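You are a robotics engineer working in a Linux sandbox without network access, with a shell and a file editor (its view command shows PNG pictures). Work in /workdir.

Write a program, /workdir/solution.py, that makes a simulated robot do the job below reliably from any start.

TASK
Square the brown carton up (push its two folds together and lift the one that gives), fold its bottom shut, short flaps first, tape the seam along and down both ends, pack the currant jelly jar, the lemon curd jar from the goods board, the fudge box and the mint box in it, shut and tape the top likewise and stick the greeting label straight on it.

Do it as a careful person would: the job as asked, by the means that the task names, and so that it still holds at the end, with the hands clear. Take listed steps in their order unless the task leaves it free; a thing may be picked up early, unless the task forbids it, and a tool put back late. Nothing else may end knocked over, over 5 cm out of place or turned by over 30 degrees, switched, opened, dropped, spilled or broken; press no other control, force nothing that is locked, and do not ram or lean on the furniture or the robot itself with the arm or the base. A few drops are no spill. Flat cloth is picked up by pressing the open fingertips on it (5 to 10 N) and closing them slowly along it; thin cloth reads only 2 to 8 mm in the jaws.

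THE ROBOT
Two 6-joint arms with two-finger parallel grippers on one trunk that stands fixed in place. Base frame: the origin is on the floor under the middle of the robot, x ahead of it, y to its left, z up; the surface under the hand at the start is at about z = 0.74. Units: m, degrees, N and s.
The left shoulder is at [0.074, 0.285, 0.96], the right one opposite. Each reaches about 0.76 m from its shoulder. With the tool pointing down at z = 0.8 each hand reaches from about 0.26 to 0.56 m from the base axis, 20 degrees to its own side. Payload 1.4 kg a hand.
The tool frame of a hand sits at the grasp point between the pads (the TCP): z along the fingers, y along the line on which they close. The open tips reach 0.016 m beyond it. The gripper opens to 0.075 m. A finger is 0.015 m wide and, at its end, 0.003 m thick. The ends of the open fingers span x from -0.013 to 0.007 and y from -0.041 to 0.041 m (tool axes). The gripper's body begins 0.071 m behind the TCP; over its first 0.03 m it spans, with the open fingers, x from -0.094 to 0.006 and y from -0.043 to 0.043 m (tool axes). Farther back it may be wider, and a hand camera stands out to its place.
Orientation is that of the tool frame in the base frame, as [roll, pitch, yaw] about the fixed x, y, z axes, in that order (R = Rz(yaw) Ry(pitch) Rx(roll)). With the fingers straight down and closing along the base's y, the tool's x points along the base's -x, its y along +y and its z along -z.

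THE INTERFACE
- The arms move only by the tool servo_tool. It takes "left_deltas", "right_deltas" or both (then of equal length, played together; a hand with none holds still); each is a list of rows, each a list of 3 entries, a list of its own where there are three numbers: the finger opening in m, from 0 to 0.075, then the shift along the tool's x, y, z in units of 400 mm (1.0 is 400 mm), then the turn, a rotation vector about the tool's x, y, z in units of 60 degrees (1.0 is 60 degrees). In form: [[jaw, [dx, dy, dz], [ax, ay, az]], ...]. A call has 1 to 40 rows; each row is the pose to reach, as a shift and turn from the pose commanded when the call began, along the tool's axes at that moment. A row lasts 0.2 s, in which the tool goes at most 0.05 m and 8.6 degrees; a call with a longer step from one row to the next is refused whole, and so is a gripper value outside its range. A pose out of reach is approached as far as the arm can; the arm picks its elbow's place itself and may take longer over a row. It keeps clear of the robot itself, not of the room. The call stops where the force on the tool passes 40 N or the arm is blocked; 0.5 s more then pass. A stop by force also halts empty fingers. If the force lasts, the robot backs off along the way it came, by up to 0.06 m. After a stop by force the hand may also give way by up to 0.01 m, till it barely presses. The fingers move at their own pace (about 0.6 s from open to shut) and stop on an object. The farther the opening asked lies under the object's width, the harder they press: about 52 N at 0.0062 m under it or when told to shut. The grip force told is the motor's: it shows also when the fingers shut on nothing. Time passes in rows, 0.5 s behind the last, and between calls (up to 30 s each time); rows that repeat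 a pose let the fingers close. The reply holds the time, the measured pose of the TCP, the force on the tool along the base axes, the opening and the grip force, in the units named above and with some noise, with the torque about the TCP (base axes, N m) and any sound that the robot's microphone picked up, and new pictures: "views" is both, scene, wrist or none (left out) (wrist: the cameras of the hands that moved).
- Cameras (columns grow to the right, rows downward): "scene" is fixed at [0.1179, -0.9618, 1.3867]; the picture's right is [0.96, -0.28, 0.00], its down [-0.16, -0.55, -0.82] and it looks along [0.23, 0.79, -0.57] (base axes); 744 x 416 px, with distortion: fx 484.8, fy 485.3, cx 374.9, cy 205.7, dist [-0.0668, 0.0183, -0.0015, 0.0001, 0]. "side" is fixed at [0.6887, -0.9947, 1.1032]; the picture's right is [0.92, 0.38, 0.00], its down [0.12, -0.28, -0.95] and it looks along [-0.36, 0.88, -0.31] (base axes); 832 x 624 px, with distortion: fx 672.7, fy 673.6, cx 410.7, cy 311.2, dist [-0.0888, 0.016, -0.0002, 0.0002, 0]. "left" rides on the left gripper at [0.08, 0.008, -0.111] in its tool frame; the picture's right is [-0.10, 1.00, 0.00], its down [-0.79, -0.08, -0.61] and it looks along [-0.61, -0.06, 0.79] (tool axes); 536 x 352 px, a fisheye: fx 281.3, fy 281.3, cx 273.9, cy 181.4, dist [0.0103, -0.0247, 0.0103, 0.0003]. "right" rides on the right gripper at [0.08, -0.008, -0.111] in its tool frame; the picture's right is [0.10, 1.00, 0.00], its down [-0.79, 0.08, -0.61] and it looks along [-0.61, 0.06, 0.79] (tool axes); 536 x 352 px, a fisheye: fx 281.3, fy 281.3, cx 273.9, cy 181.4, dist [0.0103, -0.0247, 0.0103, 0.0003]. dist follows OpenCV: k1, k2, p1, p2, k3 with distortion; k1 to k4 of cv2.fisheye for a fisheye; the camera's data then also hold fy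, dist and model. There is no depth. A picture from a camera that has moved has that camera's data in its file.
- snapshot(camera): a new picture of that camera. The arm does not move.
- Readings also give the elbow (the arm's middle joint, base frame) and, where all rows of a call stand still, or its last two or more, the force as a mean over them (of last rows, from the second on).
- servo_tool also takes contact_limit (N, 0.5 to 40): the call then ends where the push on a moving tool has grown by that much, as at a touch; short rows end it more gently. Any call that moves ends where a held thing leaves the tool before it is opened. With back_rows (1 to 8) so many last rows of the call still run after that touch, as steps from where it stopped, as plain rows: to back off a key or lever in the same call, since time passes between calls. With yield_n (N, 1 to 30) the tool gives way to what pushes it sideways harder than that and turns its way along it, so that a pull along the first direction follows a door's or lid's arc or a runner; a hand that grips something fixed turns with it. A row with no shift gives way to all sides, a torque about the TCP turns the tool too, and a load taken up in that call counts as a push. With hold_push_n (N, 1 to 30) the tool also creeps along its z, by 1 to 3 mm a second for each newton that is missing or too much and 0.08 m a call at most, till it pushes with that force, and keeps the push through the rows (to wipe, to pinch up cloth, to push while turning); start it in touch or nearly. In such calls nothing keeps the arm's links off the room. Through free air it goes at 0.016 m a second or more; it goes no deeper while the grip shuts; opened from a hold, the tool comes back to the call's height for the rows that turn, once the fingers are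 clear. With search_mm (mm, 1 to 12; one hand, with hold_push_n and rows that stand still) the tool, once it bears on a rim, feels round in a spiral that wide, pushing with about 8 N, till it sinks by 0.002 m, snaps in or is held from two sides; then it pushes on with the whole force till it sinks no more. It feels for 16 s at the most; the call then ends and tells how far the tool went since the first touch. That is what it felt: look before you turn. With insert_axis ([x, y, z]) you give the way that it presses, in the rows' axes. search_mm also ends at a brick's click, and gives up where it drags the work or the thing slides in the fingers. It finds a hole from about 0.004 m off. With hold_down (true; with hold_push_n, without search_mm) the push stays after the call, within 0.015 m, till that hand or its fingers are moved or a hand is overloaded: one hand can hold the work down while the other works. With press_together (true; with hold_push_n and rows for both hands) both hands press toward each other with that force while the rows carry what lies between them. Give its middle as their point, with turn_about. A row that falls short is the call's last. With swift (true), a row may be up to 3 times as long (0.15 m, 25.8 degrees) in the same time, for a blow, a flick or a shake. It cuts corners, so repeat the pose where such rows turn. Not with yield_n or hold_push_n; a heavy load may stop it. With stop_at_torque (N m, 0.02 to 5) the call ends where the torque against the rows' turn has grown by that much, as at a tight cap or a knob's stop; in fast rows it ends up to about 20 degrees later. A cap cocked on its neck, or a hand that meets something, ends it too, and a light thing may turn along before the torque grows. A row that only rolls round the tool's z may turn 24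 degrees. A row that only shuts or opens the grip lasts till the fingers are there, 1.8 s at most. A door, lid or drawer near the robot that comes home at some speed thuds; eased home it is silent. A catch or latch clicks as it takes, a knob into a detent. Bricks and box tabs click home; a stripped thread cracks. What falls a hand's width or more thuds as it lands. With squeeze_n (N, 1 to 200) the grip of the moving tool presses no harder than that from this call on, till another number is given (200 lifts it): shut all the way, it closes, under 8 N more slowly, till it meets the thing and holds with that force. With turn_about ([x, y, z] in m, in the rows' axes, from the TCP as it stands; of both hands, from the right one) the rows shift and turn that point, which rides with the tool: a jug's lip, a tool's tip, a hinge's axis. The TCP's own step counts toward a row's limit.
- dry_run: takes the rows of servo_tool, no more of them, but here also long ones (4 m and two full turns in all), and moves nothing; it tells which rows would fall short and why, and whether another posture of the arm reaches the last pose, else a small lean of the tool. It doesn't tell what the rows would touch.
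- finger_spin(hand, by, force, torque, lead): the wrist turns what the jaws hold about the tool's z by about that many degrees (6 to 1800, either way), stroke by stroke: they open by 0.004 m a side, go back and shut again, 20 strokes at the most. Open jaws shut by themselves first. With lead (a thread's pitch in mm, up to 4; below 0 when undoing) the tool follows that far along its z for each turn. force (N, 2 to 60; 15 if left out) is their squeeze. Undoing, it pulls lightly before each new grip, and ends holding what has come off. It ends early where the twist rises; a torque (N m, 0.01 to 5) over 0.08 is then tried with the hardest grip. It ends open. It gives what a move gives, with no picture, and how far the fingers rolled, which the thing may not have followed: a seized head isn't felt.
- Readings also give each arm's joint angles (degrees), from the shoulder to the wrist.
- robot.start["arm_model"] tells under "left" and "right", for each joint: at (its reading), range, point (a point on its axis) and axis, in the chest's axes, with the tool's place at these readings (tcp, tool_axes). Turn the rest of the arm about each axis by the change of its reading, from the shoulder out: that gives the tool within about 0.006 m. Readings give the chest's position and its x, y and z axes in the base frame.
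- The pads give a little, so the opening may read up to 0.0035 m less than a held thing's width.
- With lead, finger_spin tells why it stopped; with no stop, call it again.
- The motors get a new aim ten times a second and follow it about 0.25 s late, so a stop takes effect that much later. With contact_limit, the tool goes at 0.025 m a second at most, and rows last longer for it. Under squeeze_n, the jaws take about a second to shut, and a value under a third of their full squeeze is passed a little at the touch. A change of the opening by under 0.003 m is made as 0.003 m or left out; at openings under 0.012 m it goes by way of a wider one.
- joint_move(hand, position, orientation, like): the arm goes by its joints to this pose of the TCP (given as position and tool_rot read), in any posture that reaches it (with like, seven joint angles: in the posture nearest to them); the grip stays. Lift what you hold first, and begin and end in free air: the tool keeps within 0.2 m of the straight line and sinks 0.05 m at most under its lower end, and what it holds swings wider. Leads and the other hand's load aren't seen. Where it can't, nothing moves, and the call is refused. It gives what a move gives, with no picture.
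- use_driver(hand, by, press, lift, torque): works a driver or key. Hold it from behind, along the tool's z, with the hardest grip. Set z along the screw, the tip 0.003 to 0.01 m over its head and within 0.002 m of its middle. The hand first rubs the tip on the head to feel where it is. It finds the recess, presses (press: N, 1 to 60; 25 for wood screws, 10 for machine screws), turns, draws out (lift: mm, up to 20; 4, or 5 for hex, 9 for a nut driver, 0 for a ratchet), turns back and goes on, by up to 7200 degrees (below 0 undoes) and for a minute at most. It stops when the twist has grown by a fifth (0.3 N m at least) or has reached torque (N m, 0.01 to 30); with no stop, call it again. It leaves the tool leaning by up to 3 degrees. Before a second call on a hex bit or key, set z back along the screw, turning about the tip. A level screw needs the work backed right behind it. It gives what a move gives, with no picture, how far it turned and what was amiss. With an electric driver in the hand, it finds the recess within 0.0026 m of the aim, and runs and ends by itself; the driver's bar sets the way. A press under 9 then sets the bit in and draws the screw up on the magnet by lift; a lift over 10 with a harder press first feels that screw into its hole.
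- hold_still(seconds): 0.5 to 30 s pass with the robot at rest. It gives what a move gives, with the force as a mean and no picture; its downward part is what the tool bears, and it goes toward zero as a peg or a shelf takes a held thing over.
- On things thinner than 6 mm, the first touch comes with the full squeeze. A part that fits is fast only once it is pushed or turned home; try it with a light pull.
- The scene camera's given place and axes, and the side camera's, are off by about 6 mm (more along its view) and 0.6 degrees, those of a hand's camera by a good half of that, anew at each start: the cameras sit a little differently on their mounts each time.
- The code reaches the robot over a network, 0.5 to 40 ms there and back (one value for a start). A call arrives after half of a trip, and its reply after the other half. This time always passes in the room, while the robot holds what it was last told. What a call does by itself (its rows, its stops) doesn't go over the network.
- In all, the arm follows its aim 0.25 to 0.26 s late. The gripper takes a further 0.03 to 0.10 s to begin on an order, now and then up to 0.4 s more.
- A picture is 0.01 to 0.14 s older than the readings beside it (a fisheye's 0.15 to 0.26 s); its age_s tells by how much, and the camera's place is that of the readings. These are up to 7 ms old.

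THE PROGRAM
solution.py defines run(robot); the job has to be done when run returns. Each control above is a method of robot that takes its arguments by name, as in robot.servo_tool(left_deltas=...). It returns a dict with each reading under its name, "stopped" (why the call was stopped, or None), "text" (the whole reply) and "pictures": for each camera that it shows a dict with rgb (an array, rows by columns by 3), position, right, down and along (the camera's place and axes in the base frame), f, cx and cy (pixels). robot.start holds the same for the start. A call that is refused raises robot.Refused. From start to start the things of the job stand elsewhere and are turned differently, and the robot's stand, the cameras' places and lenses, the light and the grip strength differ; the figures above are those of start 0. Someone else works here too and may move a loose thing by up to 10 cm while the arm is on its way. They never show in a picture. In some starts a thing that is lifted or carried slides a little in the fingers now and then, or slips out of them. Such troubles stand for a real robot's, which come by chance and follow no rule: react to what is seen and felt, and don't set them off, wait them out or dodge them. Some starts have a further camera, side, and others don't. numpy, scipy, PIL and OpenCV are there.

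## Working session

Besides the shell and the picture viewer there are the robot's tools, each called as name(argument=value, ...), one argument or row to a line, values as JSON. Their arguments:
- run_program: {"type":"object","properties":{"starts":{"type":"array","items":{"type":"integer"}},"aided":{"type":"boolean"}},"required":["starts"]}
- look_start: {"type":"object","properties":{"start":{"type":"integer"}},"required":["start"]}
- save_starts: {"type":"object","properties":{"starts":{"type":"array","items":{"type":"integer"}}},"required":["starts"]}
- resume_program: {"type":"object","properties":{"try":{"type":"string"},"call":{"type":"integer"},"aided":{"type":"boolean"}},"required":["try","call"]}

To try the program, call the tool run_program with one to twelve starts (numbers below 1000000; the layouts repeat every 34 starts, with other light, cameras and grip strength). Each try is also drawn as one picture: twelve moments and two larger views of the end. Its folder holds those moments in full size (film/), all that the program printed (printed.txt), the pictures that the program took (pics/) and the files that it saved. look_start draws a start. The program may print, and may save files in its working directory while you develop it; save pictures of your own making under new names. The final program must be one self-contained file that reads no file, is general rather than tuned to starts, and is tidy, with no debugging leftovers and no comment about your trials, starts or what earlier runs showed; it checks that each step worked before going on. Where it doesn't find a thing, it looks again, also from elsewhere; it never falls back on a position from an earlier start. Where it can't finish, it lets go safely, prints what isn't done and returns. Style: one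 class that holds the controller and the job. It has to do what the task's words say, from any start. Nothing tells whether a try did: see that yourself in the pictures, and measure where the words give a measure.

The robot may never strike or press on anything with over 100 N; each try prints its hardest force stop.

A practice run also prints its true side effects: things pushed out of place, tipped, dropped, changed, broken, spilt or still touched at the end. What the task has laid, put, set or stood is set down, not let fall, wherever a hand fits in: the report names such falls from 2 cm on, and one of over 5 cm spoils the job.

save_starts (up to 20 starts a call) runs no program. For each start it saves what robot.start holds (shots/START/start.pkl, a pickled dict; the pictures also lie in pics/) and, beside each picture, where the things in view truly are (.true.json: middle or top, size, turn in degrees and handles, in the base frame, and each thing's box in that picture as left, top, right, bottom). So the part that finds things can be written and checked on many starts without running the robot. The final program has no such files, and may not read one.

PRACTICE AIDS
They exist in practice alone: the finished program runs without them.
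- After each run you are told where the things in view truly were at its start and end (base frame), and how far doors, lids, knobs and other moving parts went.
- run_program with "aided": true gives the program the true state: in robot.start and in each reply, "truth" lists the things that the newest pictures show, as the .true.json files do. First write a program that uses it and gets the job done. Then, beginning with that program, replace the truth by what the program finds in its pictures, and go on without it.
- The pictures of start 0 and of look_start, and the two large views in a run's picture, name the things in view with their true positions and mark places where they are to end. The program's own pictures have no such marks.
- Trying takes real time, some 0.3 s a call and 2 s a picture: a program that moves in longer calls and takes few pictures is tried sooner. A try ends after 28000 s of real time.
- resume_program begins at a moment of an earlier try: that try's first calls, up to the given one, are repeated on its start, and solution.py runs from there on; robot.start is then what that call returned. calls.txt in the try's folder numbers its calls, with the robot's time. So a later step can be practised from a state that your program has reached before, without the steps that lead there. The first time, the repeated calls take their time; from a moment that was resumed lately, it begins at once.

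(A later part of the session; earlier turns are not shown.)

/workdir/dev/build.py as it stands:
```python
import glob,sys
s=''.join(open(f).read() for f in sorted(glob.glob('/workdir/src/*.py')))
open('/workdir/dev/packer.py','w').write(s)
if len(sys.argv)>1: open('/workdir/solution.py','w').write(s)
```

```bash
cd /workdir; cat dev/exp.py
```

```text
"development harness: logs calls, checkpoints state, prints truth"
import os,sys,pickle,subprocess
exec(open('/workdir/dev/build.py').read().replace('len(sys.argv)>1','False'))
from packer import *
np.set_printoptions(precision=4,suppress=True,linewidth=170)
HZ=dict(front=.051,back=.051,left=.047,right=.047)
CACHE={}
class Proxy:
    def __init__(s,robot,n=0): s.r=robot;s.start=robot.start;s.Refused=getattr(robot,'Refused',Exception);s.n=n;s.truth={}
    def __getattr__(s,k):
        if k.startswith('__'):raise AttributeError(k)
        def f(**kw):
            r=getattr(s.r,k)(**kw);s.n+=1
            if r.get('truth'):s.truth={t['name']:t for t in r['truth']}
            ex=[l for l in r['text'].split('\n') if l and not l.startswith(('time','left_','right_','chest','left joints allow','right joints allow','truth','taken','stops so far','stopped in'))]
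            if ex or r['stopped']:print(f'   [{s.n}]',r['stopped'],ex)
            return r
        return f
class Fake:
    def __init__(s,n): s.start=pickle.load(open(f'/workdir/shots/{n}/start.pkl','rb'))
class X(CartonPacker):
    def __init__(s,robot,ck=None):
        super().__init__(Proxy(robot))
        if ck:
            d=pickle.load(open('/workdir/runs/'+ck+'.pkl','rb'));s.robot.n=d.pop('n');s.robot.truth=d.pop('truth',{});d['obstacles'].update(s.obstacles);s.__dict__.update(d)
        else:
            s.robot.truth={t['name']:t for t in robot.start.get('truth',[])}
    def ck(s,name):
        d={k:v for k,v in s.__dict__.items() if k not in('robot','box')};d['n']=s.robot.n;d['truth']=s.robot.truth
        pickle.dump(d,open(name+'.pkl','wb'));print('CK',name,'call',s.robot.n,'t',s.reply['time'])
    def rep(s,tag='',hs=HANDS):
        o=f"[{s.robot.n}] {s.reply['time']:.0f}s {tag}"
        for h in hs:
            T=s.tool(h);A=s.aimed(h);t=place(T,[0,0,TIP])
            o+=f" |{h[0]} tip{t.round(3)} e{((t-place(A,[0,0,TIP]))*1000).round(0)} r{np.degrees(rotvec(T[:3,:3]@A[:3,:3].T)).round(0)} F{np.round(s.reply[h+'_ft_force'])} w{s.width(h)*1000:.1f}"
        print(o.replace('. ',' ').replace('.]',']').replace('  ',' ').replace('  ',' '))
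    def state(s,c='scene'):
        v=s.snap(c);o=''
        for n,t in sorted(s.robot.truth.items()):
            if n=='brown carton':o=f"C{t['centre']} yaw{t['yaw']} tilt{t['tilt']} "+o
            elif 'now' in t:o+=' '+''.join(w[0] if w!='back' else 'K' for w in n.split()[2:])+f"={t['now']:.0f}"
            elif 'gun' in n:o+=f" gun{t['centre']} {t['yaw']} {t['tilt']}"
        print('     ',o);return v
    def cheat(s,n):
        import json,glob
        C=pickle.load(open('/workdir/tmp/cheat.pkl','rb'))[n]
        for h in HANDS:s.offset[h],s.stand[h],s.mount[h]=C[h];s.goal[h]=s.joints(h)
        s.fixed={k:C[k] for k in('scene','side')}
        T={}
        for f in glob.glob(f'/workdir/shots/{n}/pics/*.true.json'):T.update({t['name']:t for t in json.load(open(f))['things']})
        for k,t in T.items():
            if 'jar' in k or 'box' in k or 'board' in k:s.obstacles['goods '+k]=block(pose(t['centre'],spin(2,t['yaw'])),t['size'],.027 if 'jar' in k else 0)
        t=T['greeting label'];s.obstacles['feeder']=block(pose(np.r_[t['centre'][:2],.777],spin(2,t['yaw']))@pose([0,.02,0]),[.12,.15,.08])
        c=s.view('scene',s.robot.start['pictures']['scene'])
        hsv=cv2.cvtColor(c.rgb,cv2.COLOR_RGB2HSV);m=(((hsv[...,0]<6)|(hsv[...,0]>174))&(hsv[...,1]>120)).astype(np.uint8)
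        k,l,st,ce=cv2.connectedComponentsWithStats(m);P=[s.on_level(c,ce[i],.795)[0] for i in range(1,k) if st[i,4]>400]
        s.hub=max([p for p in P if p[1]<-.3],key=lambda p:p[0]);s.obstacles['gun']=block(pose(np.r_[s.hub[:2],.77]),[.11,.11,.06],.055)
        s.T=T;return T
    def best(s,h,pts,ok=lambda R:True,cost=lambda R:0,jaw=0,skip=2,**k):
        "orientation that reaches all tip points with most room"
        g=np.array(np.meshgrid(np.arange(-180,180,15),np.arange(0,100,7.5),np.arange(-180,180,10),indexing='ij')).reshape(3,-1)
        R=attitude(*g);R=R[np.broadcast_to(ok(R),len(R))]
        T=np.stack([tip_at(p,R) for p in pts],1);i,wv=s.choose(h,T,cost(R),jaw=jaw,skip=skip,**k)
        print('best',h,'x',R[i][:,0].round(2),'z',R[i][:,2].round(2),round(wv,4),np.degrees(s.solve(h,T[i,0])[0]).round());return R[i]
    def frame(s):
        c=s.robot.truth.get('brown carton',s.T['brown carton']);a=np.radians(c['yaw']);u=np.array([np.cos(a),np.sin(a),0]);return u,np.cross(UP,u),np.r_[c['centre'][:2],.74]
    def gunframe(s):
        t=s.robot.truth['red tape gun'];return pose(t['centre'],spin(2,t['yaw']))@pose([.0333,.006,0])
    def takegun(s,G,mass=.4):
        s.inhand=inverse(s.tool('right'))@G
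        balls=np.array([(0,0,0,.06),(.06,-.035,0,.03),(.11,-.059,.013,.015),(.11,-.059,-.013,.015),(-.12,-.023,0,.02),(-.15,-.023,0,.02),(-.175,-.023,0,.02)])
        balls[:,:3]=place(s.inhand,balls[:,:3]);s.load['right']=SimpleNamespace(mass=mass,centre=place(s.inhand,[-.01,-.015,0]),balls=balls);s.obstacles.pop('gun',0)
    def roller(s,p,n,m,phi):
        "tool pose with roller centre at p"
        n,m=np.array(n,float),np.array(m,float);c,k=np.cos(np.radians(phi)),np.sin(np.radians(phi))
        return pose(p,np.stack([c*n+k*m,k*n-c*m,np.cross(m,n)],1))@pose([-.11,.059,0])@inverse(s.inhand)
    def torques(s,h):
        q=s.solve(h,s.stand[h]@s.sent[h])[0]-s.solve(h,s.stand[h]@s.read_pose(h))[0];return q*JOINT_STIFFNESS
    def rr(s,tag=''):
        f=lambda T:place(T@s.inhand,[.11,-.059,0]);p=f(s.tool('right'))
        print(f"[{s.robot.n}] {s.reply['time']:.0f}s",tag,'roller',p.round(3),'e',((p-f(s.aimed('right')))*1e3).round(),'r',np.degrees(rotvec(s.tool('right')[:3,:3]@s.aimed('right')[:3,:3].T)).round(),'F',np.round(s.reply['right_ft_force']),'w',s.width('right'))
    def low(s,R,jaw):
        "tool point of the lower finger's inner tip edge"
        return np.array([0,-np.sign(R[2,1])*jaw/2,TIP])
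    def at(s,p,R,pt): return pose(p-R@pt,R)
    def cartonballs(s,B,tool):
        p=np.array([(x,y,z,.012) for x in(-.095,0,.095) for y in(-.065,0,.065) for z in(-.116,-.04,.04,.116) if x or y])
        p[:,:3]=place(inverse(tool)@B,p[:,:3]);return SimpleNamespace(mass=.15,centre=(inverse(tool)@B)[:3,3],balls=p)
    def sides(s,B,shear=0):
        "frames of the four walls: origin middle, x along the wall, y outward, z toward the top"
        d=spin(2,shear)@EY;out={}
        for name,c,n,L in(('front',.0767*d,EY,.21),('back',-.0767*d,-EY,.21),('right',.1062*EX,spin(2,shear)@EX,.15),('left',-.1062*EX,-spin(2,shear)@EX,.15)):
            out[name]=(B@pose(c,np.stack([np.cross(n,UP),n,UP],1)),L)
        return out
    def plates(s,B,shear=0,ang={}):
        for k in[k for k in s.obstacles if k.startswith('c ')]:del s.obstacles[k]
        for name,(F,L) in s.sides(B,shear).items():
            s.obstacles['c wall '+name]=block(F,[L,.0035,.101])
            for end,sg in(('top',1),('bottom',-1)):
                s.obstacles[f'c {end} {name}']=block(F@pose([0,0,sg*HZ[name]],spin(0,sg*ang.get(end+' '+name,0)))@pose([0,0,sg*.038]),[L-.004,.0035,.076])
    def box(s):
        "carton frame and shear from the truth"
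        t=s.robot.truth;P=lambda n:np.array(t['brown carton'+n]['centre'])
        c=t['brown carton'];ax={}
        walls={k:P(n) for k,n in(('front',''),('back',' back wall'),('left',' left wall'),('right',' right wall')) if 'brown carton'+n in t}
        a=[t[k]['now'] if 'back' not in k else 180-t[k]['now'] for k in t if k.endswith('wall')];sh=90-a[0] if a else s.shear
        A,Bp=[],[];S=s.sides(np.eye(4),sh)
        for k,(F,L) in S.items():
            if k in walls:A.append(F[:3,3]);Bp.append(walls[k])
            for e,sg in(('top',1),('bottom',-1)):
                f=t.get(f'brown carton {k} {e} flap')
                if f:A.append(place(F,[0,0,sg*HZ[k]]));Bp.append(f['pivot']);A.append(place(F@pose([0,0,sg*HZ[k]],spin(0,sg*f['now'])),[0,0,sg*.038]));Bp.append(f['centre'])
        A,Bp=np.array(A),np.array(Bp);R=Rotation.align_vectors(Bp-Bp.mean(0),A-A.mean(0))[0].as_matrix()
        s.B=pose(Bp.mean(0)-R@A.mean(0),R);s.shear=sh
        s.ang={**getattr(s,'ang',{}),**{f'{k.split()[3]} {k.split()[2]}':v['now'] for k,v in t.items() if k.endswith('flap')}}
        s.plates(s.B,sh,s.ang);print('box',s.B[:3,3].round(3),'x',s.B[:3,0].round(2),'z',s.B[:3,2].round(2),'shear',round(sh,1),'res',np.abs(place(s.B,A)-Bp).max().round(4));return s.B
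    def regrip(s,ends,end='bottom',hands=HANDS):
        "carry the carton by a flap to the best of the given poses [(pose,cost)]"
        B=s.B;S=s.sides(B,s.shear);sg=1 if end=='top' else -1;res=[]
        for hand in hands:
          for flap,(F,L) in S.items():
            g=[(x,th,fl) for x in np.linspace(-L/2+.02,L/2-.02,7) for th in range(-70,71,10) for fl in(1,-1)]
            G=inverse(B)@F@np.array([pose([x,0,sg*.113],aim(-sg*np.cos(np.radians(th))*UP+np.sin(np.radians(th))*EX,fl*EX)) for x,th,fl in g])
            T0=B@G;q,m=s.solve(hand,np.stack([shifted(T0,-.04*T0[:,:3,2]),T0],1));c=s.clearance(hand,q,other=False,jaw=.03,ignore=[f'c {end} '+flap]).min(1);m=m.min(1)
            for E,cost in ends:
                m2=s.solve(hand,np.stack([E@G,shifted(E@G,.02*UP)],1))[1].min(1);v=np.minimum.reduce([m,m2,c*1e3,m*0+15]);i=np.argmax(v-.02*np.abs(np.array(g)[:,0])*1e3)
                res.append((v[i]-cost,hand,flap,g[i],G[i],E))
        v,hand,flap,g,G,E=max(res,key=lambda r:r[0]);print('regrip',round(v),hand,flap,np.round(g,3),heading(E[:3,0]))
        T=B@G;z=T[:3,2]
        s.go(hand,shifted(T,-.04*z),.03);s.settle(hand);s.line(**{hand:T},speed=.05);s.settle(hand);s.grip(hand,0);s.rep('gripped',[hand]);s.state('side')
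        for k in[k for k in s.obstacles if k.startswith('c ')]:del s.obstacles[k]
        s.load[hand]=s.cartonballs(B,T)
        s.line(**{hand:shifted(T,.04*UP)},speed=.05);s.rep('up',[hand]);s.state('side')
        F=E@G;s.go(hand,shifted(F,.02*UP),speed=.15);s.rep('over',[hand]);s.state('side');s.box()
        for k in[k for k in s.obstacles if k.startswith('c ')]:del s.obstacles[k]
        s.line(**{hand:F},speed=.03);s.load[hand]=None;s.grip(hand,.03);s.line(**{hand:shifted(F,-.045*F[:3,2])});s.state('side');s.box()
    def lathe_plan(s,Bs,right,left,at=0.0,verbose=True,drv='left',tail='right'):
        "two-hand pinch along carton poses; returns worth, tool paths and contact normals"
        S=s.sides(np.eye(4),s.shear);keep=dict(s.obstacles);K=len(Bs);t=np.linspace(0,1,K)
        for k in[k for k in s.obstacles if k.startswith('c ')]:del s.obstacles[k]
        solid=[[block(B@F,[L,.0035,.256]) for F,L in S.values()] for B in Bs]
        FR,FL=S[right][0],S[left][0]
        g=np.array(np.meshgrid(np.arange(0,360,15),np.arange(-50,51,12.5),np.arange(-50,51,12.5),indexing='ij')).reshape(3,-1)
        beta=g[1][:,None]+(g[2]-g[1])[:,None]*t
        R=spin(1,g[0])[:,None]@spin(0,90)@spin(1,beta)
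        pt=np.stack([np.where(beta>0,-.005,.006)*np.minimum(abs(beta)/10,1),0*beta,0*beta+TIP],-1)
        TR=np.array(Bs)@FR@pose([0,.00175,at]-np.einsum('okij,okj->oki',R,pt),R)
        def pick(hand,T,jaw,cost):
            q,m=s.solve(hand,T);m=m.min(1)-500*(np.abs(np.diff(q,axis=1)).max((1,2))>1.5);k=np.argsort(cost-np.minimum(m,20))[:300]
            c=np.min([s.clearance(hand,q[k,j],jaw=jaw,skip=6,other=False,extra=solid[j]) for j in range(K)],0)*1e3
            c2=np.min([s.clearance(hand,q[k,j],jaw=jaw,skip=14,other=False,extra=solid[j]) for j in range(K)],0)*1e3
            v=np.minimum.reduce([m[k],c2,c*3+6,c*0+20])-cost[k];i=np.argmax(v);return k[i],v[i],m[k[i]],c[i],c2[i]
        i,*vr=pick(drv,TR,.075,.03*abs(g[1]-g[2])+.01*(abs(g[1])+abs(g[2])))
        nL=np.array([(B@FL)[:3,1] for B in Bs]);pL=np.array([place(B@FL,[0,.00175,at]) for B in Bs])
        h=np.array(np.meshgrid(np.arange(0,181,15),np.arange(30,91,10),np.arange(-180,180,30),[0,1],indexing='ij')).reshape(4,-1)
        hd=np.unwrap(np.arctan2(nL[:,1],nL[:,0]));RL=attitude(h[0][:,None]+h[3][:,None]*np.degrees(hd-hd[0]),h[1][:,None]+0*t,h[2][:,None]+0*t)
        TL=tip_at(pL+.003*nL,RL);cost=8*(1+np.einsum('oki,ki->ok',RL[...,2],nL).max(1))
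        j,*vl=pick(tail,TL,0,cost);s.obstacles=keep
        if verbose:print('lathe R',g[:,i],np.round(vr),'L',h[:,j],np.round(vl))
        return min(vr[0],vl[0]),TL[j],TR[i],pL,np.array([place(B@FR,[0,.00175,at]) for B in Bs])
    def turnpath(s,B0,axis,angle,yaw,xy,top,z1,K=7):
        "lift, turn about a carton axis while yawing, set down"
        out=[B0]
        for t in np.linspace(0,1,K):
            R=spin(2,yaw*t)@B0[:3,:3]@rotation(np.radians(angle*t)*np.array(axis));c=B0[:3,3]+(np.r_[xy,0]-B0[:3,3])*t
            low=(np.abs(R[2])*[.115,.077,.128]).sum();out.append(pose([c[0],c[1],max(.74+low+top,0)],R))
        return out+[pose(np.r_[xy,z1],R)]
    def lathe(s,Bs,a,c,at=0.0,F=4,cam='side'):
        v,TR,TL,pR,pL=s.lathe_plan(Bs,a,c,at);n=unit(pL-pR)
        s.go('left',shifted(TL[0],.015*n[0]),OPEN);s.go('right',shifted(TR[0],-.015*n[0]),0);s.settle(*HANDS)
        s.line(TL[0],TR[0],speed=.02);s.lean(left=-F*n[0],right=F*n[0]);s.rep('pinch');s.state(cam);s.ck('pinch')
        for i,j in((1,2),(2,4),(4,len(Bs)-3),(len(Bs)-3,len(Bs)-1),(len(Bs)-1,len(Bs))):
            if j<=i:continue
            s.line(TL[i:j],TR[i:j],speed=.04,turn_speed=20,push={'left':-F*n[i:j]+.7*UP,'right':F*n[i:j]+.7*UP});s.rep(j);s.state(cam)
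            s.box();print('   want',Bs[j-1][:3,3].round(3),np.degrees(rotvec(s.B[:3,:3]@Bs[j-1][:3,:3].T)).round())
        s.lean(left=0*UP,right=0*UP);s.line(shifted(TL[-1],.025*n[-1]),shifted(TR[-1],-.025*n[-1]),speed=.04);s.state(cam);s.box()
    def clear(s):
        for k in[k for k in s.obstacles if k.startswith('c ')]:del s.obstacles[k]
    def flapframe(s,end,name,a):
        "origin hinge middle, x along hinge, y outward normal, z along the flap"
        F,L=s.sides(s.B,s.shear)[name]
        if end=='bottom':F=F@pose(matrix=spin(1,180))
        return F@pose([0,0,HZ[name]],spin(0,a))
    def foldplan(s,hand,end,name,angles,r=.06,xs=(-.04,-.02,0,.02,.04),other=False,ignore=(),verbose=True):
        g=np.array(np.meshgrid(np.arange(-180,180,20),np.arange(0,61,10),np.arange(-180,180,20),xs,indexing='ij')).reshape(4,-1)
        R=attitude(*g[:3]);r=np.broadcast_to(r,len(angles));Fs=[s.flapframe(end,name,a) for a in angles]
        T=np.stack([tip_at(place(F,np.c_[g[3],0*g[3]+.005,0*g[3]+k]),R) for F,k in zip(Fs,r)],1)
        q,m=s.solve(hand,T);m=m.min(1);k=np.flatnonzero((m>3)&(np.abs(np.diff(q,axis=1)).max((1,2))<1.5));k=k[np.argsort(-m[k])][:1500]
        c=np.min([s.clearance(hand,q[k,j],jaw=0,skip=14,other=other,ignore=[f'c {end} {name}',*ignore],extra=[block(F@pose([0,0,.037]),[.15,.0035,.075])]) for j,F in enumerate(Fs)],0)*1e3
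        v=np.minimum(np.minimum(m[k],20),c*2)-abs(g[3][k])*50+.02*c;i=k[np.argmax(v)]
        if verbose:print('fold',hand,name,g[:,i],'m',m[i].round(),'c',c[np.argmax(v)].round(),'x',R[i][:,0].round(2),'z',R[i][:,2].round(2))
        return lambda a,rr=r[0],out=0:tip_at(place(s.flapframe(end,name,a),[g[3][i],.005+out,rr]),R[i])
    def gripplan(s,end,name,angles,hands=HANDS,depth=.02,other=False,verbose=True):
        L=.15 if name in('left','right') else .21;res=[]
        g=np.array(np.meshgrid(np.linspace(-L/2+.015,L/2-.015,9),np.arange(-60,61,10),[1,-1],indexing='ij')).reshape(3,-1);th=np.radians(g[1])[:,None]
        G=tip_at(np.c_[g[0],0*g[0],0*g[0]+.075-depth],aim(-np.cos(th)*UP+np.sin(th)*EX,g[2][:,None]*EX))
        T=np.stack([s.flapframe(end,name,a)@G for a in angles],1)
        for h in hands:
            q,m=s.solve(h,T);m=m.min(1);c=s.clearance(h,q,jaw=.004,other=other,ignore=[f'c {end} {name}']).min(1)*1e3
            v=np.minimum(m,c);i=np.argmax(v);res.append((v[i],h,G[i]))
            if verbose:print('grip',name,h,g[:,i],m[i].round(),c[i].round())
        return max(res,key=lambda r:r[0])
    def creasepose(s,g,a,mid=55,jaw=.03):
        "tool pose in the frame of the upright flap; g=(x,theta0,flip,theta1,gamma1)"
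        t=np.clip((a-mid)/30,0,1);R=spin(0,min(a,mid)*(1-t)+g[4]*t)@spin(1,g[1]*(1-t)+g[3]*t)@spin(2,90-90*g[2])@DOWN
        p=np.stack([g[0],0*g[0]+.002*(a>mid),0*g[0]+np.interp(a,[mid,125],[.056,.052])],-1)@spin(0,a).T
        return pose(p-np.einsum('...ij,...j->...i',R,np.stack([0*g[2],g[2]*jaw/2*(a>mid),0*g[2]+TIP],-1)),R)
    def creaseplan(s,end,name,hands=HANDS,mid=55,last=122,other=False,verbose=True,jaw=.03):
        L=.15 if name in('left','right') else .21;F=lambda a:s.flapframe(end,name,a);ig=[f'c {end} {name}']
        key=(end,name,mid,last,tuple(round(s.ang.get(f'{end} {k}',0),-1) for k in('left','right','front','back')))
        if key not in CACHE:
            g=np.array(np.meshgrid(np.linspace(-L/2+.015,L/2-.015,9),np.arange(-60,61,10),[1,-1],np.arange(-40,41,10),[-20,-5,10,25],indexing='ij')).reshape(5,-1);g=g[:,abs(g[1]-g[3])<=30]
            T=np.stack([s.creasepose(g,a,mid) for a in(0,mid/2,mid,mid+1,mid+15,min(mid+30,last),last)],1);T=np.concatenate([shifted(T[:,:1],-.03*T[:,:1,:3,2]),T],1)
            bl=s.hand_balls(jaw)[4:];W=F(0)@T;P=np.einsum('okij,nj->okni',W[...,:3,:3],bl[:,:3])+W[:,:,None,:3,3]
            c=np.min([(s.distance(P,o)-bl[:,3]).min((1,2)) for n,o in s.obstacles.items() if n.startswith('c ') and n not in ig],0)*1e3
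            CACHE[key]=(g[:,c>0],T[c>0],c[c>0])
        g,T,c=CACHE[key];res=[]
        for h in hands:
            q,m=s.solve(h,F(0)@T);m=m.min(1);v=np.minimum(np.minimum(m,c),15)+.02*(np.minimum(m,30)+c)-.02*abs(g[1]-g[3])
            k=np.argsort(-v)[:30];v=np.minimum(v[k],s.clearance(h,q[k],jaw=jaw,skip=14,other=other,ignore=ig).min(1)*1e3+3);i=k[v.argmax()];res.append((v.max(),h,g[:,i],m[i],c[i]))
        v,h,gi,m,c=max(res,key=lambda r:r[0])
        if verbose:print('crease',name,h,gi,np.round([v,m,c]))
        return SimpleNamespace(v=v,hand=h,g=gi,G=s.creasepose(gi,0),F=F,sy=gi[2],jaw=jaw,mid=mid,last=last,roll=lambda a:F(0)@s.creasepose(gi,a,mid))
    def bend(s,p,to,cam='side',press=7,a0=0):
        h=p.hand;T=p.F(a0)@p.G
        s.go(h,shifted(T,-.03*T[:3,2]),.03);s.settle(h);s.line(**{h:T},speed=.05);s.grip(h,0)
        s.bearing[h]=place(inverse(p.G),[0,0,0]);s.lean(**{h:-press*UP})
        for a in to:
            s.line(**{h:[p.F(x)@p.G for x in np.linspace(a0,a,5)[1:]]},speed=.05,turn_speed=25);a0=a;s.rep(a,[h]);s.state(cam)
    def rollover(s,p,F=6,wait=15,cam='side',leave=True):
        h=p.hand;s.jaw[h]=p.jaw;s.bearing[h]=np.array([0,p.sy*p.jaw/2,TIP]);inw=-p.F(0)[:3,1]
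        s.line(**{h:p.roll(p.mid+2)},speed=.03,hold=2,push={h:-F*UP+inw})
        s.line(**{h:[p.roll(k) for k in np.linspace(p.mid,p.last,8)[1:]]},speed=.04,turn_speed=25,hold=1,push={h:-F*UP});s.rep(p.last,[h])
        if wait:s.robot.hold_still(seconds=wait)
        s.state(cam)
        if leave:
            s.line(**{h:[p.roll(k) for k in(p.last-17,max(p.last-37,p.mid+2))]+[shifted(p.roll(max(p.last-37,p.mid+20)),.03*UP),shifted(p.roll(max(p.last-37,p.mid+20)),.05*UP-.02*p.roll(85)[:3,2])]},speed=.06,push={h:[0*UP]*3});s.bearing[h]=TIP*UP;s.state(cam);s.box()
    def sideplan(s,end,name,angles,hands=HANDS,other=False,verbose=True):
        "grip near a corner of the flap, also from the side"
        L=.15 if name in('left','right') else .21;res=[]
        g=np.array(np.meshgrid([-1,1],np.arange(0,101,10),[1,-1],[.045,.055],indexing='ij')).reshape(4,-1);th=np.radians(g[1]*g[0])[:,None]
        G=tip_at(np.c_[-g[0]*(L/2-.022),0*g[0],g[3]],aim(-np.cos(th)*UP+np.sin(th)*EX,g[2][:,None]*(np.cos(th)*EX+np.sin(th)*UP)))
        T=np.stack([s.flapframe(end,name,a)@G for a in angles],1);T=np.concatenate([shifted(T[:,:1],-.035*T[:,:1,:3,2]),T],1)
        for h in hands:
            q,m=s.solve(h,T);m=m.min(1)-500*(np.abs(np.diff(q,axis=1)).max((1,2))>1.5);c=s.clearance(h,q,jaw=.004,other=other,ignore=[f'c {end} {name}']).min(1)*1e3
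            v=np.minimum(np.minimum(m,c*2+4),20)+.01*m;i=np.argmax(v);res.append(SimpleNamespace(v=v[i],hand=h,G=G[i],F=lambda a:s.flapframe(end,name,a)))
            if verbose:print('side',name,h,g[:,i],m[i].round(),c[i].round())
        return max(res,key=lambda r:r.v)
    def pickgun(s,G,g):
        T=G@g;s.obstacles.pop('gun',0);up=shifted(T,-.06*T[:3,2]);s.obstacles['gun']=block(G@pose([-.03,-.02,0]),[.33,.12,.055])
        s.go('right',up,.05);s.settle('right');s.line(right=T,speed=.06);s.settle('right');s.grip('right',0);s.takegun(G,.46);s.load['right'].mass=0;s.rep('gun',['right'])
        s.load['right'].mass=.46;s.line(right=shifted(T,.04*UP),speed=.05,hold=1)
    def putgun(s,G):
        T=G@inverse(s.inhand);s.go('right',shifted(T,.03*UP),speed=.15);s.line(right=shifted(T,.003*UP),speed=.03);s.load['right']=None;s.line(right=T,hold=2);s.grip('right',.05);s.line(right=shifted(T,-.06*T[:3,2]))
        s.obstacles['gun']=block(G@pose([-.03,-.02,0]),[.33,.12,.055])
    def rl(s,tag=''):
        "roller in carton terms: along, across, height over the top"
        m=s.B[:3,0];c=place(s.B,[0,0,.0528*np.sign(s.B[2,2])]);A=np.stack([m,np.cross(UP,m),UP]);p=place(s.tool('right')@s.inhand,[.11,-.059,0])
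        F=A@np.array(s.reply['right_ft_force']);print(f"[{s.robot.n}]",tag,(A@(p-c)*1e3).round(),'F',F.round())
    def pinchplan(s,hand,pts,n,other=False):
        "constant orientation that presses along n at all points"
        g=np.array(np.meshgrid(np.arange(-180,180,10),np.arange(30,75,7.5),np.arange(-180,180,15),indexing='ij')).reshape(3,-1);R=attitude(*g);R=R[R[...,2]@n>.45]
        T=np.stack([tip_at(p,R) for p in pts],1);wall=block(pose(np.mean(pts,0)+.1*n,aim(UP,n)),[.2,.4,.45])
        i,v=s.choose(hand,T,.01*(1-R[...,2]@n),enough=.012,jaw=0,skip=14,other=other,extra=[wall]);print('pinch',hand,round(v,4),'x',R[i][:,0].round(2),'z',R[i][:,2].round(2),s.solve(hand,T[i])[1].round())
        return R[i]
```

```bash
cd /workdir; for r in 036 044 048 049 050 051 052 053 054 055; do echo "#### $r"; cat runs/${r}_start3/solution.py; done; cat dev/e_square.py; cat runs/028_start3/solution.py
```

```text
#### 036
import sys;sys.path.insert(0,'/workdir/dev')
from exp import *
def run(robot):
    b=X(robot,'028_start3/p1');del b.obstacles['c'];B=b.box()
    F,L=b.sides(B,b.shear)['left']
    th=np.radians(49)
    T=F@tip_at([.012,0,-.126+.026],aim(np.cos(th)*UP+np.sin(th)*EX,-EX));G=inverse(B)@T
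    rim=place(F,[0,0,-.123]);Y=pose(rim)@pose(matrix=spin(2,-25))@pose(-rim)
    T=Y@T;z=T[:3,2];print(np.degrees(b.solve('right',T)[0]).round(),b.solve('right',T)[1],b.clearance('right',b.solve('right',T)[0],jaw=.06))
    b.go('right',shifted(T,-.05*z),.06);b.settle('right');b.line(right=T,speed=.05);b.settle('right');b.rep('at',['right']);b.state('side')
    b.grip('right',0,squeeze_n=20);b.grip('right',0,squeeze_n=200);b.rep('gripped',['right']);b.state('side');b.box();b.ck('g')
    clear=lambda:[b.obstacles.pop(k) for k in list(b.obstacles) if k.startswith('c ')]
    clear();b.load['right']=b.cartonballs(Y@B,T)
    b.line(right=shifted(T,.04*UP),speed=.05);b.rep('up',['right']);b.state('side');b.box();clear()
    E=pose([.45,-.17,.74+.128],spin(2,165)@spin(0,180))@G
    b.go('right',shifted(E,.02*UP),speed=.15);b.rep('over',['right']);b.state('side');b.box();clear();b.ck('over')
    b.line(right=E,speed=.03);b.load['right']=None;b.state('side');b.grip('right',.04);b.line(right=shifted(E,-.05*E[:3,2]));b.state('side');b.box();b.ck('p3')
#### 044
import sys;sys.path.insert(0,'/workdir/dev')
from exp import *
def run(robot):
    b=X(robot,'036_start3/over');h='right';G=inverse(b.box())@b.tool(h);b.clear()
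    E=lambda fy:pose([.42,-.19,.74+.127],spin(2,fy)@spin(0,180))@G
    print([(fy,b.solve(h,shifted(E(fy),.015*UP))[1].round()) for fy in range(90,180,10)])
    fy=min(f for f in range(110,180,5) if b.solve(h,shifted(E(f),.015*UP))[1]>4)
    b.line(right=[shifted(E(f),.015*UP) for f in np.linspace(159,fy,4)[1:]],speed=.08);b.line(right=E(fy),speed=.03);b.load[h]=None;b.grip(h,.04);b.line(right=shifted(E(fy),-.04*E(fy)[:3,2]));b.state('side');b.box()
    if b.B[1,0]<.5:b.B=E(fy)@inverse(G);b.plates(b.B,b.shear,b.ang);b.box=lambda:0
    b.ck('p3')
    for n in('left','right'):
        p=b.creaseplan('bottom',n,['right']);b.bend(p,[55]);b.rollover(p);b.ck(n)
    v,h,G=b.gripplan('bottom','front',(0,25,50),['right'])
    b.bend(SimpleNamespace(hand=h,G=G,F=lambda a:b.flapframe('bottom','front',a)),[10,20,30,50]);b.ck('long1')
#### 048
import sys;sys.path.insert(0,'/workdir/dev')
from exp import *
def run(robot):
    b=X(robot,'044_start3/right');h='left';B=b.B;far=B[:3,1];c=place(B,[0,0,-.049])
    H=tip_at(c-.02*far-.007*UP,attitude(heading(far),20))
    b.go('right',shifted(H,.025*UP),OPEN);b.settle('right');b.line(right=H,speed=.04,push={'right':-2*UP});b.rep('hold');b.state('side')
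    for n in('front','back'):
        p=b.sideplan('bottom',n,(0,25,50),[h],other=True);b.bend(p,[20,45],press=4)
        if n=='front':
            b.line(right=shifted(H,-.1*H[:3,2]+.01*UP),push={'right':0*UP});b.state('side');b.line(right=pose([.27,-.42,.97],attitude(-25,20)),speed=.2)
        b.line(left=[p.F(a)@p.G for a in(55,65,78)],speed=.05,turn_speed=25);b.rep();b.state('side')
        b.robot.hold_still(seconds=15)
        b.line(left=[p.F(a)@p.G for a in(65,50)],speed=.05,push={h:0*UP});b.grip(h,.02);T=p.F(50)@p.G;b.line(left=shifted(T,-.05*T[:3,2]));b.state('side');b.box();b.ck(n)
#### 049
import sys;sys.path.insert(0,'/workdir/dev')
from exp import *
def run(robot):
    b=X(robot,'048_start3/back');B=b.B;m=B[:3,0];c=place(B,[0,0,-.0528])
    G=pose([.582,-.517,.769],spin(2,-5))
    b.pickgun(G,pose([-.085,-.02,0],attitude(0,35)));G=pose([.45,-.48,.769],spin(2,55));b.putgun(G);b.state('side')
    if 'red tape gun' in b.robot.truth and abs(b.robot.truth['red tape gun']['yaw']-55)<15:G=b.gunframe();G[2,3]=.769
    b.pickgun(G,pose([-.088,-.023,0],attitude(0,12,180)));b.state('side');b.ck('gun')
    R=attitude(heading(-m),45);H=tip_at(c+.04*m,R);print(b.solve('left',H)[1])
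    b.go('left',shifted(H,.08*UP),OPEN);b.settle('left');b.line(left=shifted(H,.012*UP),speed=.04,push={'left':-9*UP});b.state('side')
    b.jaw['left']=.04;b.line(left=shifted(H,.002*UP),speed=.02,hold=3,push={'left':-14*UP});b.rep('held',['left']);b.state('side');b.box();b.ck('held')
#### 050
import sys;sys.path.insert(0,'/workdir/dev')
from exp import *
def run(robot):
    b=X(robot,'049_start3/gun');B=b.B;m=B[:3,0];c=place(B,[0,0,-.0528]);r=.013
    R=attitude(heading(-m),40);H=tip_at(c+.05*m,R);print(b.solve('left',H)[1])
    b.go('left',shifted(H,.08*UP),OPEN);b.settle('left');b.line(left=shifted(H,.02*UP),speed=.04,push={'left':-5*UP})
    b.jaw['left']=.026;b.line(left=shifted(H,.002*UP),speed=.02,hold=3,push={'left':-9*UP});b.rep('held',['left']);b.state('side');b.box()
    B=b.B;m=B[:3,0];c=place(B,[0,0,-.0528]);e=c-.108*m
    P=lambda p,phi=-15:b.roller(p,-UP,m,phi);b.bearing['right']=place(b.inhand,[.11,-.059,0])
    b.go('right',P(e-(r+.02)*m-.04*UP));b.settle('right');b.rr('near');b.state('side');b.ck('near')
    b.line(right=P(e-r*m-.04*UP),speed=.02,hold=2,push={'right':[0*m,4*m]});b.rr('wall');b.state('side')
    b.line(right=P(e-r*m),speed=.02,push={'right':4*m+UP});b.rr('up');b.state('side')
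    b.line(right=[P(e+r*(-np.cos(a)*m+np.sin(a)*UP)) for a in np.radians([30,60,90])],speed=.02,push={'right':[3*m-3*UP,2*m-5*UP]});b.rr('corner');b.state('side')
    b.line(right=P(e+r*UP+.07*m),speed=.03,push={'right':2*m-6*UP});b.rr('top');b.state('side');b.snap('right');b.snap('scene');b.ck('top')
#### 051
import sys;sys.path.insert(0,'/workdir/dev')
from exp import *
def run(robot):
    b=X(robot,'050_start3/near');B=b.B;m=B[:3,0];c=place(B,[0,0,-.0528]);r=.013;e=c-.108*m
    P=lambda p,phi=-15:b.roller(p,-UP,m,phi)
    b.line(right=P(e-(r+.015)*m-.058*UP),speed=.03)
    for F in(0,1,2,3,4):b.line(right=P(e-r*m-.058*UP),speed=.02,hold=2,push={'right':F*m});b.rl(F)
    b.state('side')
    for d in(50,42,34,26,18,10,4):b.line(right=P(e-r*m-d*.001*UP),speed=.02,hold=1,push={'right':4*m+UP});b.rl(d)
    b.state('side');b.ck('edge')
    b.line(right=P(e-r*m),speed=.02,hold=2,push={'right':0*m});b.rl('relax')
    b.line(right=[P(e+r*(-np.cos(a)*m+np.sin(a)*UP)) for a in np.radians([30,60,90])],speed=.02,hold=1);b.rl('corner')
    for F in(1,2,3,4):b.line(right=P(e+r*UP+.005*m),speed=.02,hold=2,push={'right':-F*UP});b.rl(F)
    for d in range(12,75,8):b.line(right=P(e+r*UP+d*.001*m),speed=.02,hold=1,push={'right':1.2*m-4*UP});b.rl(d)
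    b.state('side');b.ck('top')
#### 052
import sys;sys.path.insert(0,'/workdir/dev')
from exp import *
def run(robot):
    b=X(robot,'051_start3/top');B=b.B;m=B[:3,0];c=place(B,[0,0,-.0528]);r=.013
    P=lambda x,h=0,phi=-15:b.roller(c+x*m+(r+h)*UP,-UP,m,phi)
    H=b.aimed('left');b.line(left=shifted(H,.01*UP),speed=.02,push={'left':0*UP});b.line(left=shifted(H,.05*UP+.06*m));b.state('side')
    b.line(left=pose([.33,.36,.95],attitude(10,20)),speed=.2)
    b.line(right=P(-.035,.012),speed=.02,push={'right':0*UP});b.state('side');b.ck('free')
    for x,dwell in((-.013,3),(.013,0)):
        b.line(right=P(x,.008),speed=.03,push={'right':0*UP});b.settle('right',within=0);b.rl('over')
        for F in(0,1,2,3,4,5,6,7):
            b.line(right=P(x),speed=.01,hold=1+5*dwell,push={'right':-F*UP});b.rl(F)
            if 'rip' in b.reply['text'].replace('grip',''):break
    for x in np.arange(.018,.1,.005):b.line(right=P(x,0,-15-35*x/.1),speed=.02,push={'right':1.5*m-7*UP});b.rl(round(x*1e3))
    b.state('side');b.ck('end')
#### 053
import sys;sys.path.insert(0,'/workdir/dev')
from exp import *
def run(robot):
    b=X(robot,'052_start3/end');B=b.B;m=B[:3,0];c=place(B,[0,0,-.0528]);r=.013
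    P=lambda x,h=0,phi=-50:b.roller(c+x*m+(r+h)*UP,-UP,m,phi)
    b.line(right=P(.115,.01),speed=.02,push={'right':0*UP});b.rl()
    for k in range(1,7):b.line(right=P(.115,.01+.012*k),speed=.03);b.rl()
    b.state('side');b.bearing['right']=TIP*UP
    b.putgun(pose([.42,-.55,.769],spin(2,45)));b.state('side');b.box();b.ck('taped')
#### 054
import sys;sys.path.insert(0,'/workdir/dev')
from exp import *
def run(robot):
    b=X(robot,'053_start3/taped');B=b.B;m=B[:3,0];far=B[:3,1]
    c=place(B,[0,-.02,.036]);zs=[0,.06,-.01];keep=dict(b.obstacles);b.clear()
    RR=b.pinchplan('right',[c-.108*m+z*UP for z in zs],m);RL=b.pinchplan('left',[c+.108*m+z*UP for z in zs],-m);b.obstacles=keep
    def T(p,gap=0):return dict(left=tip_at(p+(.110+gap)*m,RL),right=tip_at(p-(.110+gap)*m,RR))
    for h in HANDS:b.go(h,T(c,.02)[h],0)
    b.settle(*HANDS);b.line(**T(c),speed=.02);b.lean(left=-5*m,right=5*m);b.rep('pinch');b.state('side');b.ck('pinch')
    for z in(.015,.03,.045,.06):
        b.line(**T(c+z*UP),speed=.02,push=dict(left=-5*m+.8*UP,right=5*m+.8*UP));b.rep(z);b.state('side');b.box()
    b.ck('up')
#### 055
import sys;sys.path.insert(0,'/workdir/dev')
from exp import *
def run(robot):
    b=X(robot,'053_start3/taped');B=b.B;m=B[:3,0];far=B[:3,1]
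    c=place(B,[0,-.006,.024]);zs=[0,.06,-.02];keep=dict(b.obstacles);b.clear()
    RR=b.pinchplan('right',[c-.108*m+z*UP for z in zs],m);RL=b.pinchplan('left',[c+.108*m+z*UP for z in zs],-m);b.obstacles=keep
    def T(p,gap=0):return dict(left=tip_at(p+(.110+gap)*m,RL),right=tip_at(p-(.110+gap)*m,RR))
    def hinge():
        b.state('side');b.box();print('   hinge',[(place(inverse(b.B)@b.tool(h),[0,0,TIP])*1e3).round() for h in HANDS],'theta',np.degrees(np.arctan2(-b.B[:3,2]@far,-b.B[2,2])).round(),b.reply['time'])
    for h in HANDS:b.go(h,T(c,.02)[h],0)
    b.settle(*HANDS);b.line(**T(c),speed=.02);b.lean(left=-7*m,right=7*m);b.rep('pinch');hinge();b.ck('pinch')
    b.line(**T(c+.055*UP),speed=.08,push=dict(left=-7*m+.8*UP,right=7*m+.8*UP));hinge()
    for k in(.5,.5,.5,.5,1,2,4):b.reply=b.robot.hold_still(seconds=k);hinge()
    b.ck('up')
import sys;sys.path.insert(0,'/workdir/dev')
from exp import *
def run(robot):
    b=X(robot);b.cheat(3)
    u,w,C=b.frame();M=np.array([u,w,UP]);W=lambda *p:C+np.array(p)@M
    b.obstacles['c']=block(pose(W(-.02,.005,.08),M.T),[.25,.25,.15])
    up=-.01
    RL=b.best('left',[W(up,-.128,.008)],lambda R:(R[:,:,2]@w>.5)&(abs(R[:,:,0]@w)<.1)&(R[:,2,2]<-.6),skip=14,enough=.012,other=False)
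    del b.obstacles['c']
    sy=np.sign(RL[:,1]@w);pt=np.array([.006 if RL[2,0]<0 else -.005,sy*.003,TIP]);b.bearing['left']=pt
    L=lambda d,z:b.at(W(up,d,z),RL,pt);tip=lambda:((place(b.tool('left'),pt)-C)@M.T*1e3).round(1)
    b.go('right',tip_at(W(.27,-.11,.1),DOWN),0);b.go('left',L(-.145,.025),0);b.line(L(-.14,.009),speed=.03);b.settle('left',within=0,tries=1);print(tip())
    arc=lambda a:W(.105+.15*np.cos(np.radians(a)),-.11,.0015+.15*np.sin(np.radians(a)))
    RR=b.best('right',[arc(a) for a in(2,45,90,115)],lambda R:(R[:,:,2]@u<-.1)&(R[:,:,2]@u>-.45)&(abs(R[:,:,0]@u)<.1),skip=14,enough=.02)
    b.line(L(-.119,.009),speed=.02,hold=1);print(tip());b.state('left')
    b.line(L(-.119,.005),speed=.02,push={'left':-3*UP});b.lean(left=-12*UP);print(tip());b.state('left')
    u,w,C=b.frame();M=np.array([u,w,UP])
    b.go('right',tip_at(arc(2)+.015*u+.02*UP,RR),0);b.line(right=tip_at(arc(2)+.012*u,RR),speed=.04);b.settle('right');b.rep()
    b.line(right=tip_at(arc(2),RR),speed=.02);b.lean(left=-12*UP+7*u,right=-7*u);b.rep();b.ck('touch')
    for a in(10,20,35,55,75,90):
        c,s=np.cos(np.radians(a)),np.sin(np.radians(a));f=-(7-4*a/90)*(c*u+s*UP)+(min(a/20,1)*3+c)*(c*UP-s*u)
        b.line([b.aimed('left')],[tip_at(arc(a),RR)],speed=.05,push={'right':f,'left':-12*UP-(f@u)*u},hold=1);b.rep(a);b.state('side');b.ck(f'a{a}')
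import sys;sys.path.insert(0,'/workdir/dev')
from exp import *
def run(robot):
    b=X(robot,'026_start3/sq')
    u,w,C=b.frame();M=np.array([u,w,UP]);W=lambda *p:C+np.array(p)@M;RR=b.aimed('right')[:3,:3]
    arc=lambda a,r=.15:W(.105+r*np.cos(np.radians(a)),-.11,-.002+r*np.sin(np.radians(a)))
    def to(A,T,r=.15):
        a=A[-1];c,s=np.cos(np.radians(a)),np.sin(np.radians(a));f=T*(c*UP-s*u)
        b.line([b.aimed('left')]*len(A),[tip_at(arc(a,r),RR) for a in A],speed=.08,push={'right':f,'left':-12*UP-(f@u)*u},hold=1);b.rep(a,['right'])
    to([90,110,125,133],3);b.state('side');to([120,100,85,65],0);b.state('side')
    b.lean(left=0*UP);L=b.aimed('left');b.line(shifted(L,-.03*w+.015*UP),speed=.05);b.state('side')
    b.obstacles['c']=block(pose(W(.013,0,.077),M.T),[.245,.256,.154])
    b.go('left',tip_at([.3,.15,.97],DOWN));b.ck('p1')
    a=np.radians(79.5);d=np.cos(a)*u+np.sin(a)*UP;n=np.cross(w,d)
    th=np.radians(45);z=np.cos(th)*w-np.sin(th)*d
    T=pose(W(.105,-.113,.002)+.075*d,aim(z,-d))
    b.go('right',shifted(T,-.06*z),.03,ignore=['c']);b.settle('right');b.line(right=T,speed=.05);b.settle('right');b.rep();b.state('right')
    b.grip('right',0);b.rep();b.state('side');b.ck('g')
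    del b.obstacles['c']
    B=pose(W(0,0,.002)+.075*d,np.stack([-n*np.sign(-n@u),-d,w],1));G=inverse(B)@T
    b.load['right']=b.cartonballs(B,T)
    b.line(right=shifted(T,.06*UP),speed=.05);b.rep();b.state('side')
    F=pose([.45,-.17,.74+.128],spin(2,180)@spin(0,180))@G
    b.go('right',shifted(F,.03*UP),speed=.15);b.rep();b.state('side')
    b.line(right=F,speed=.03);b.rep();b.state('side');b.load['right']=None
    b.grip('right',.03);b.line(right=shifted(F,-.05*F[:3,2]+.02*UP));b.state('side');b.ck('p3')
```

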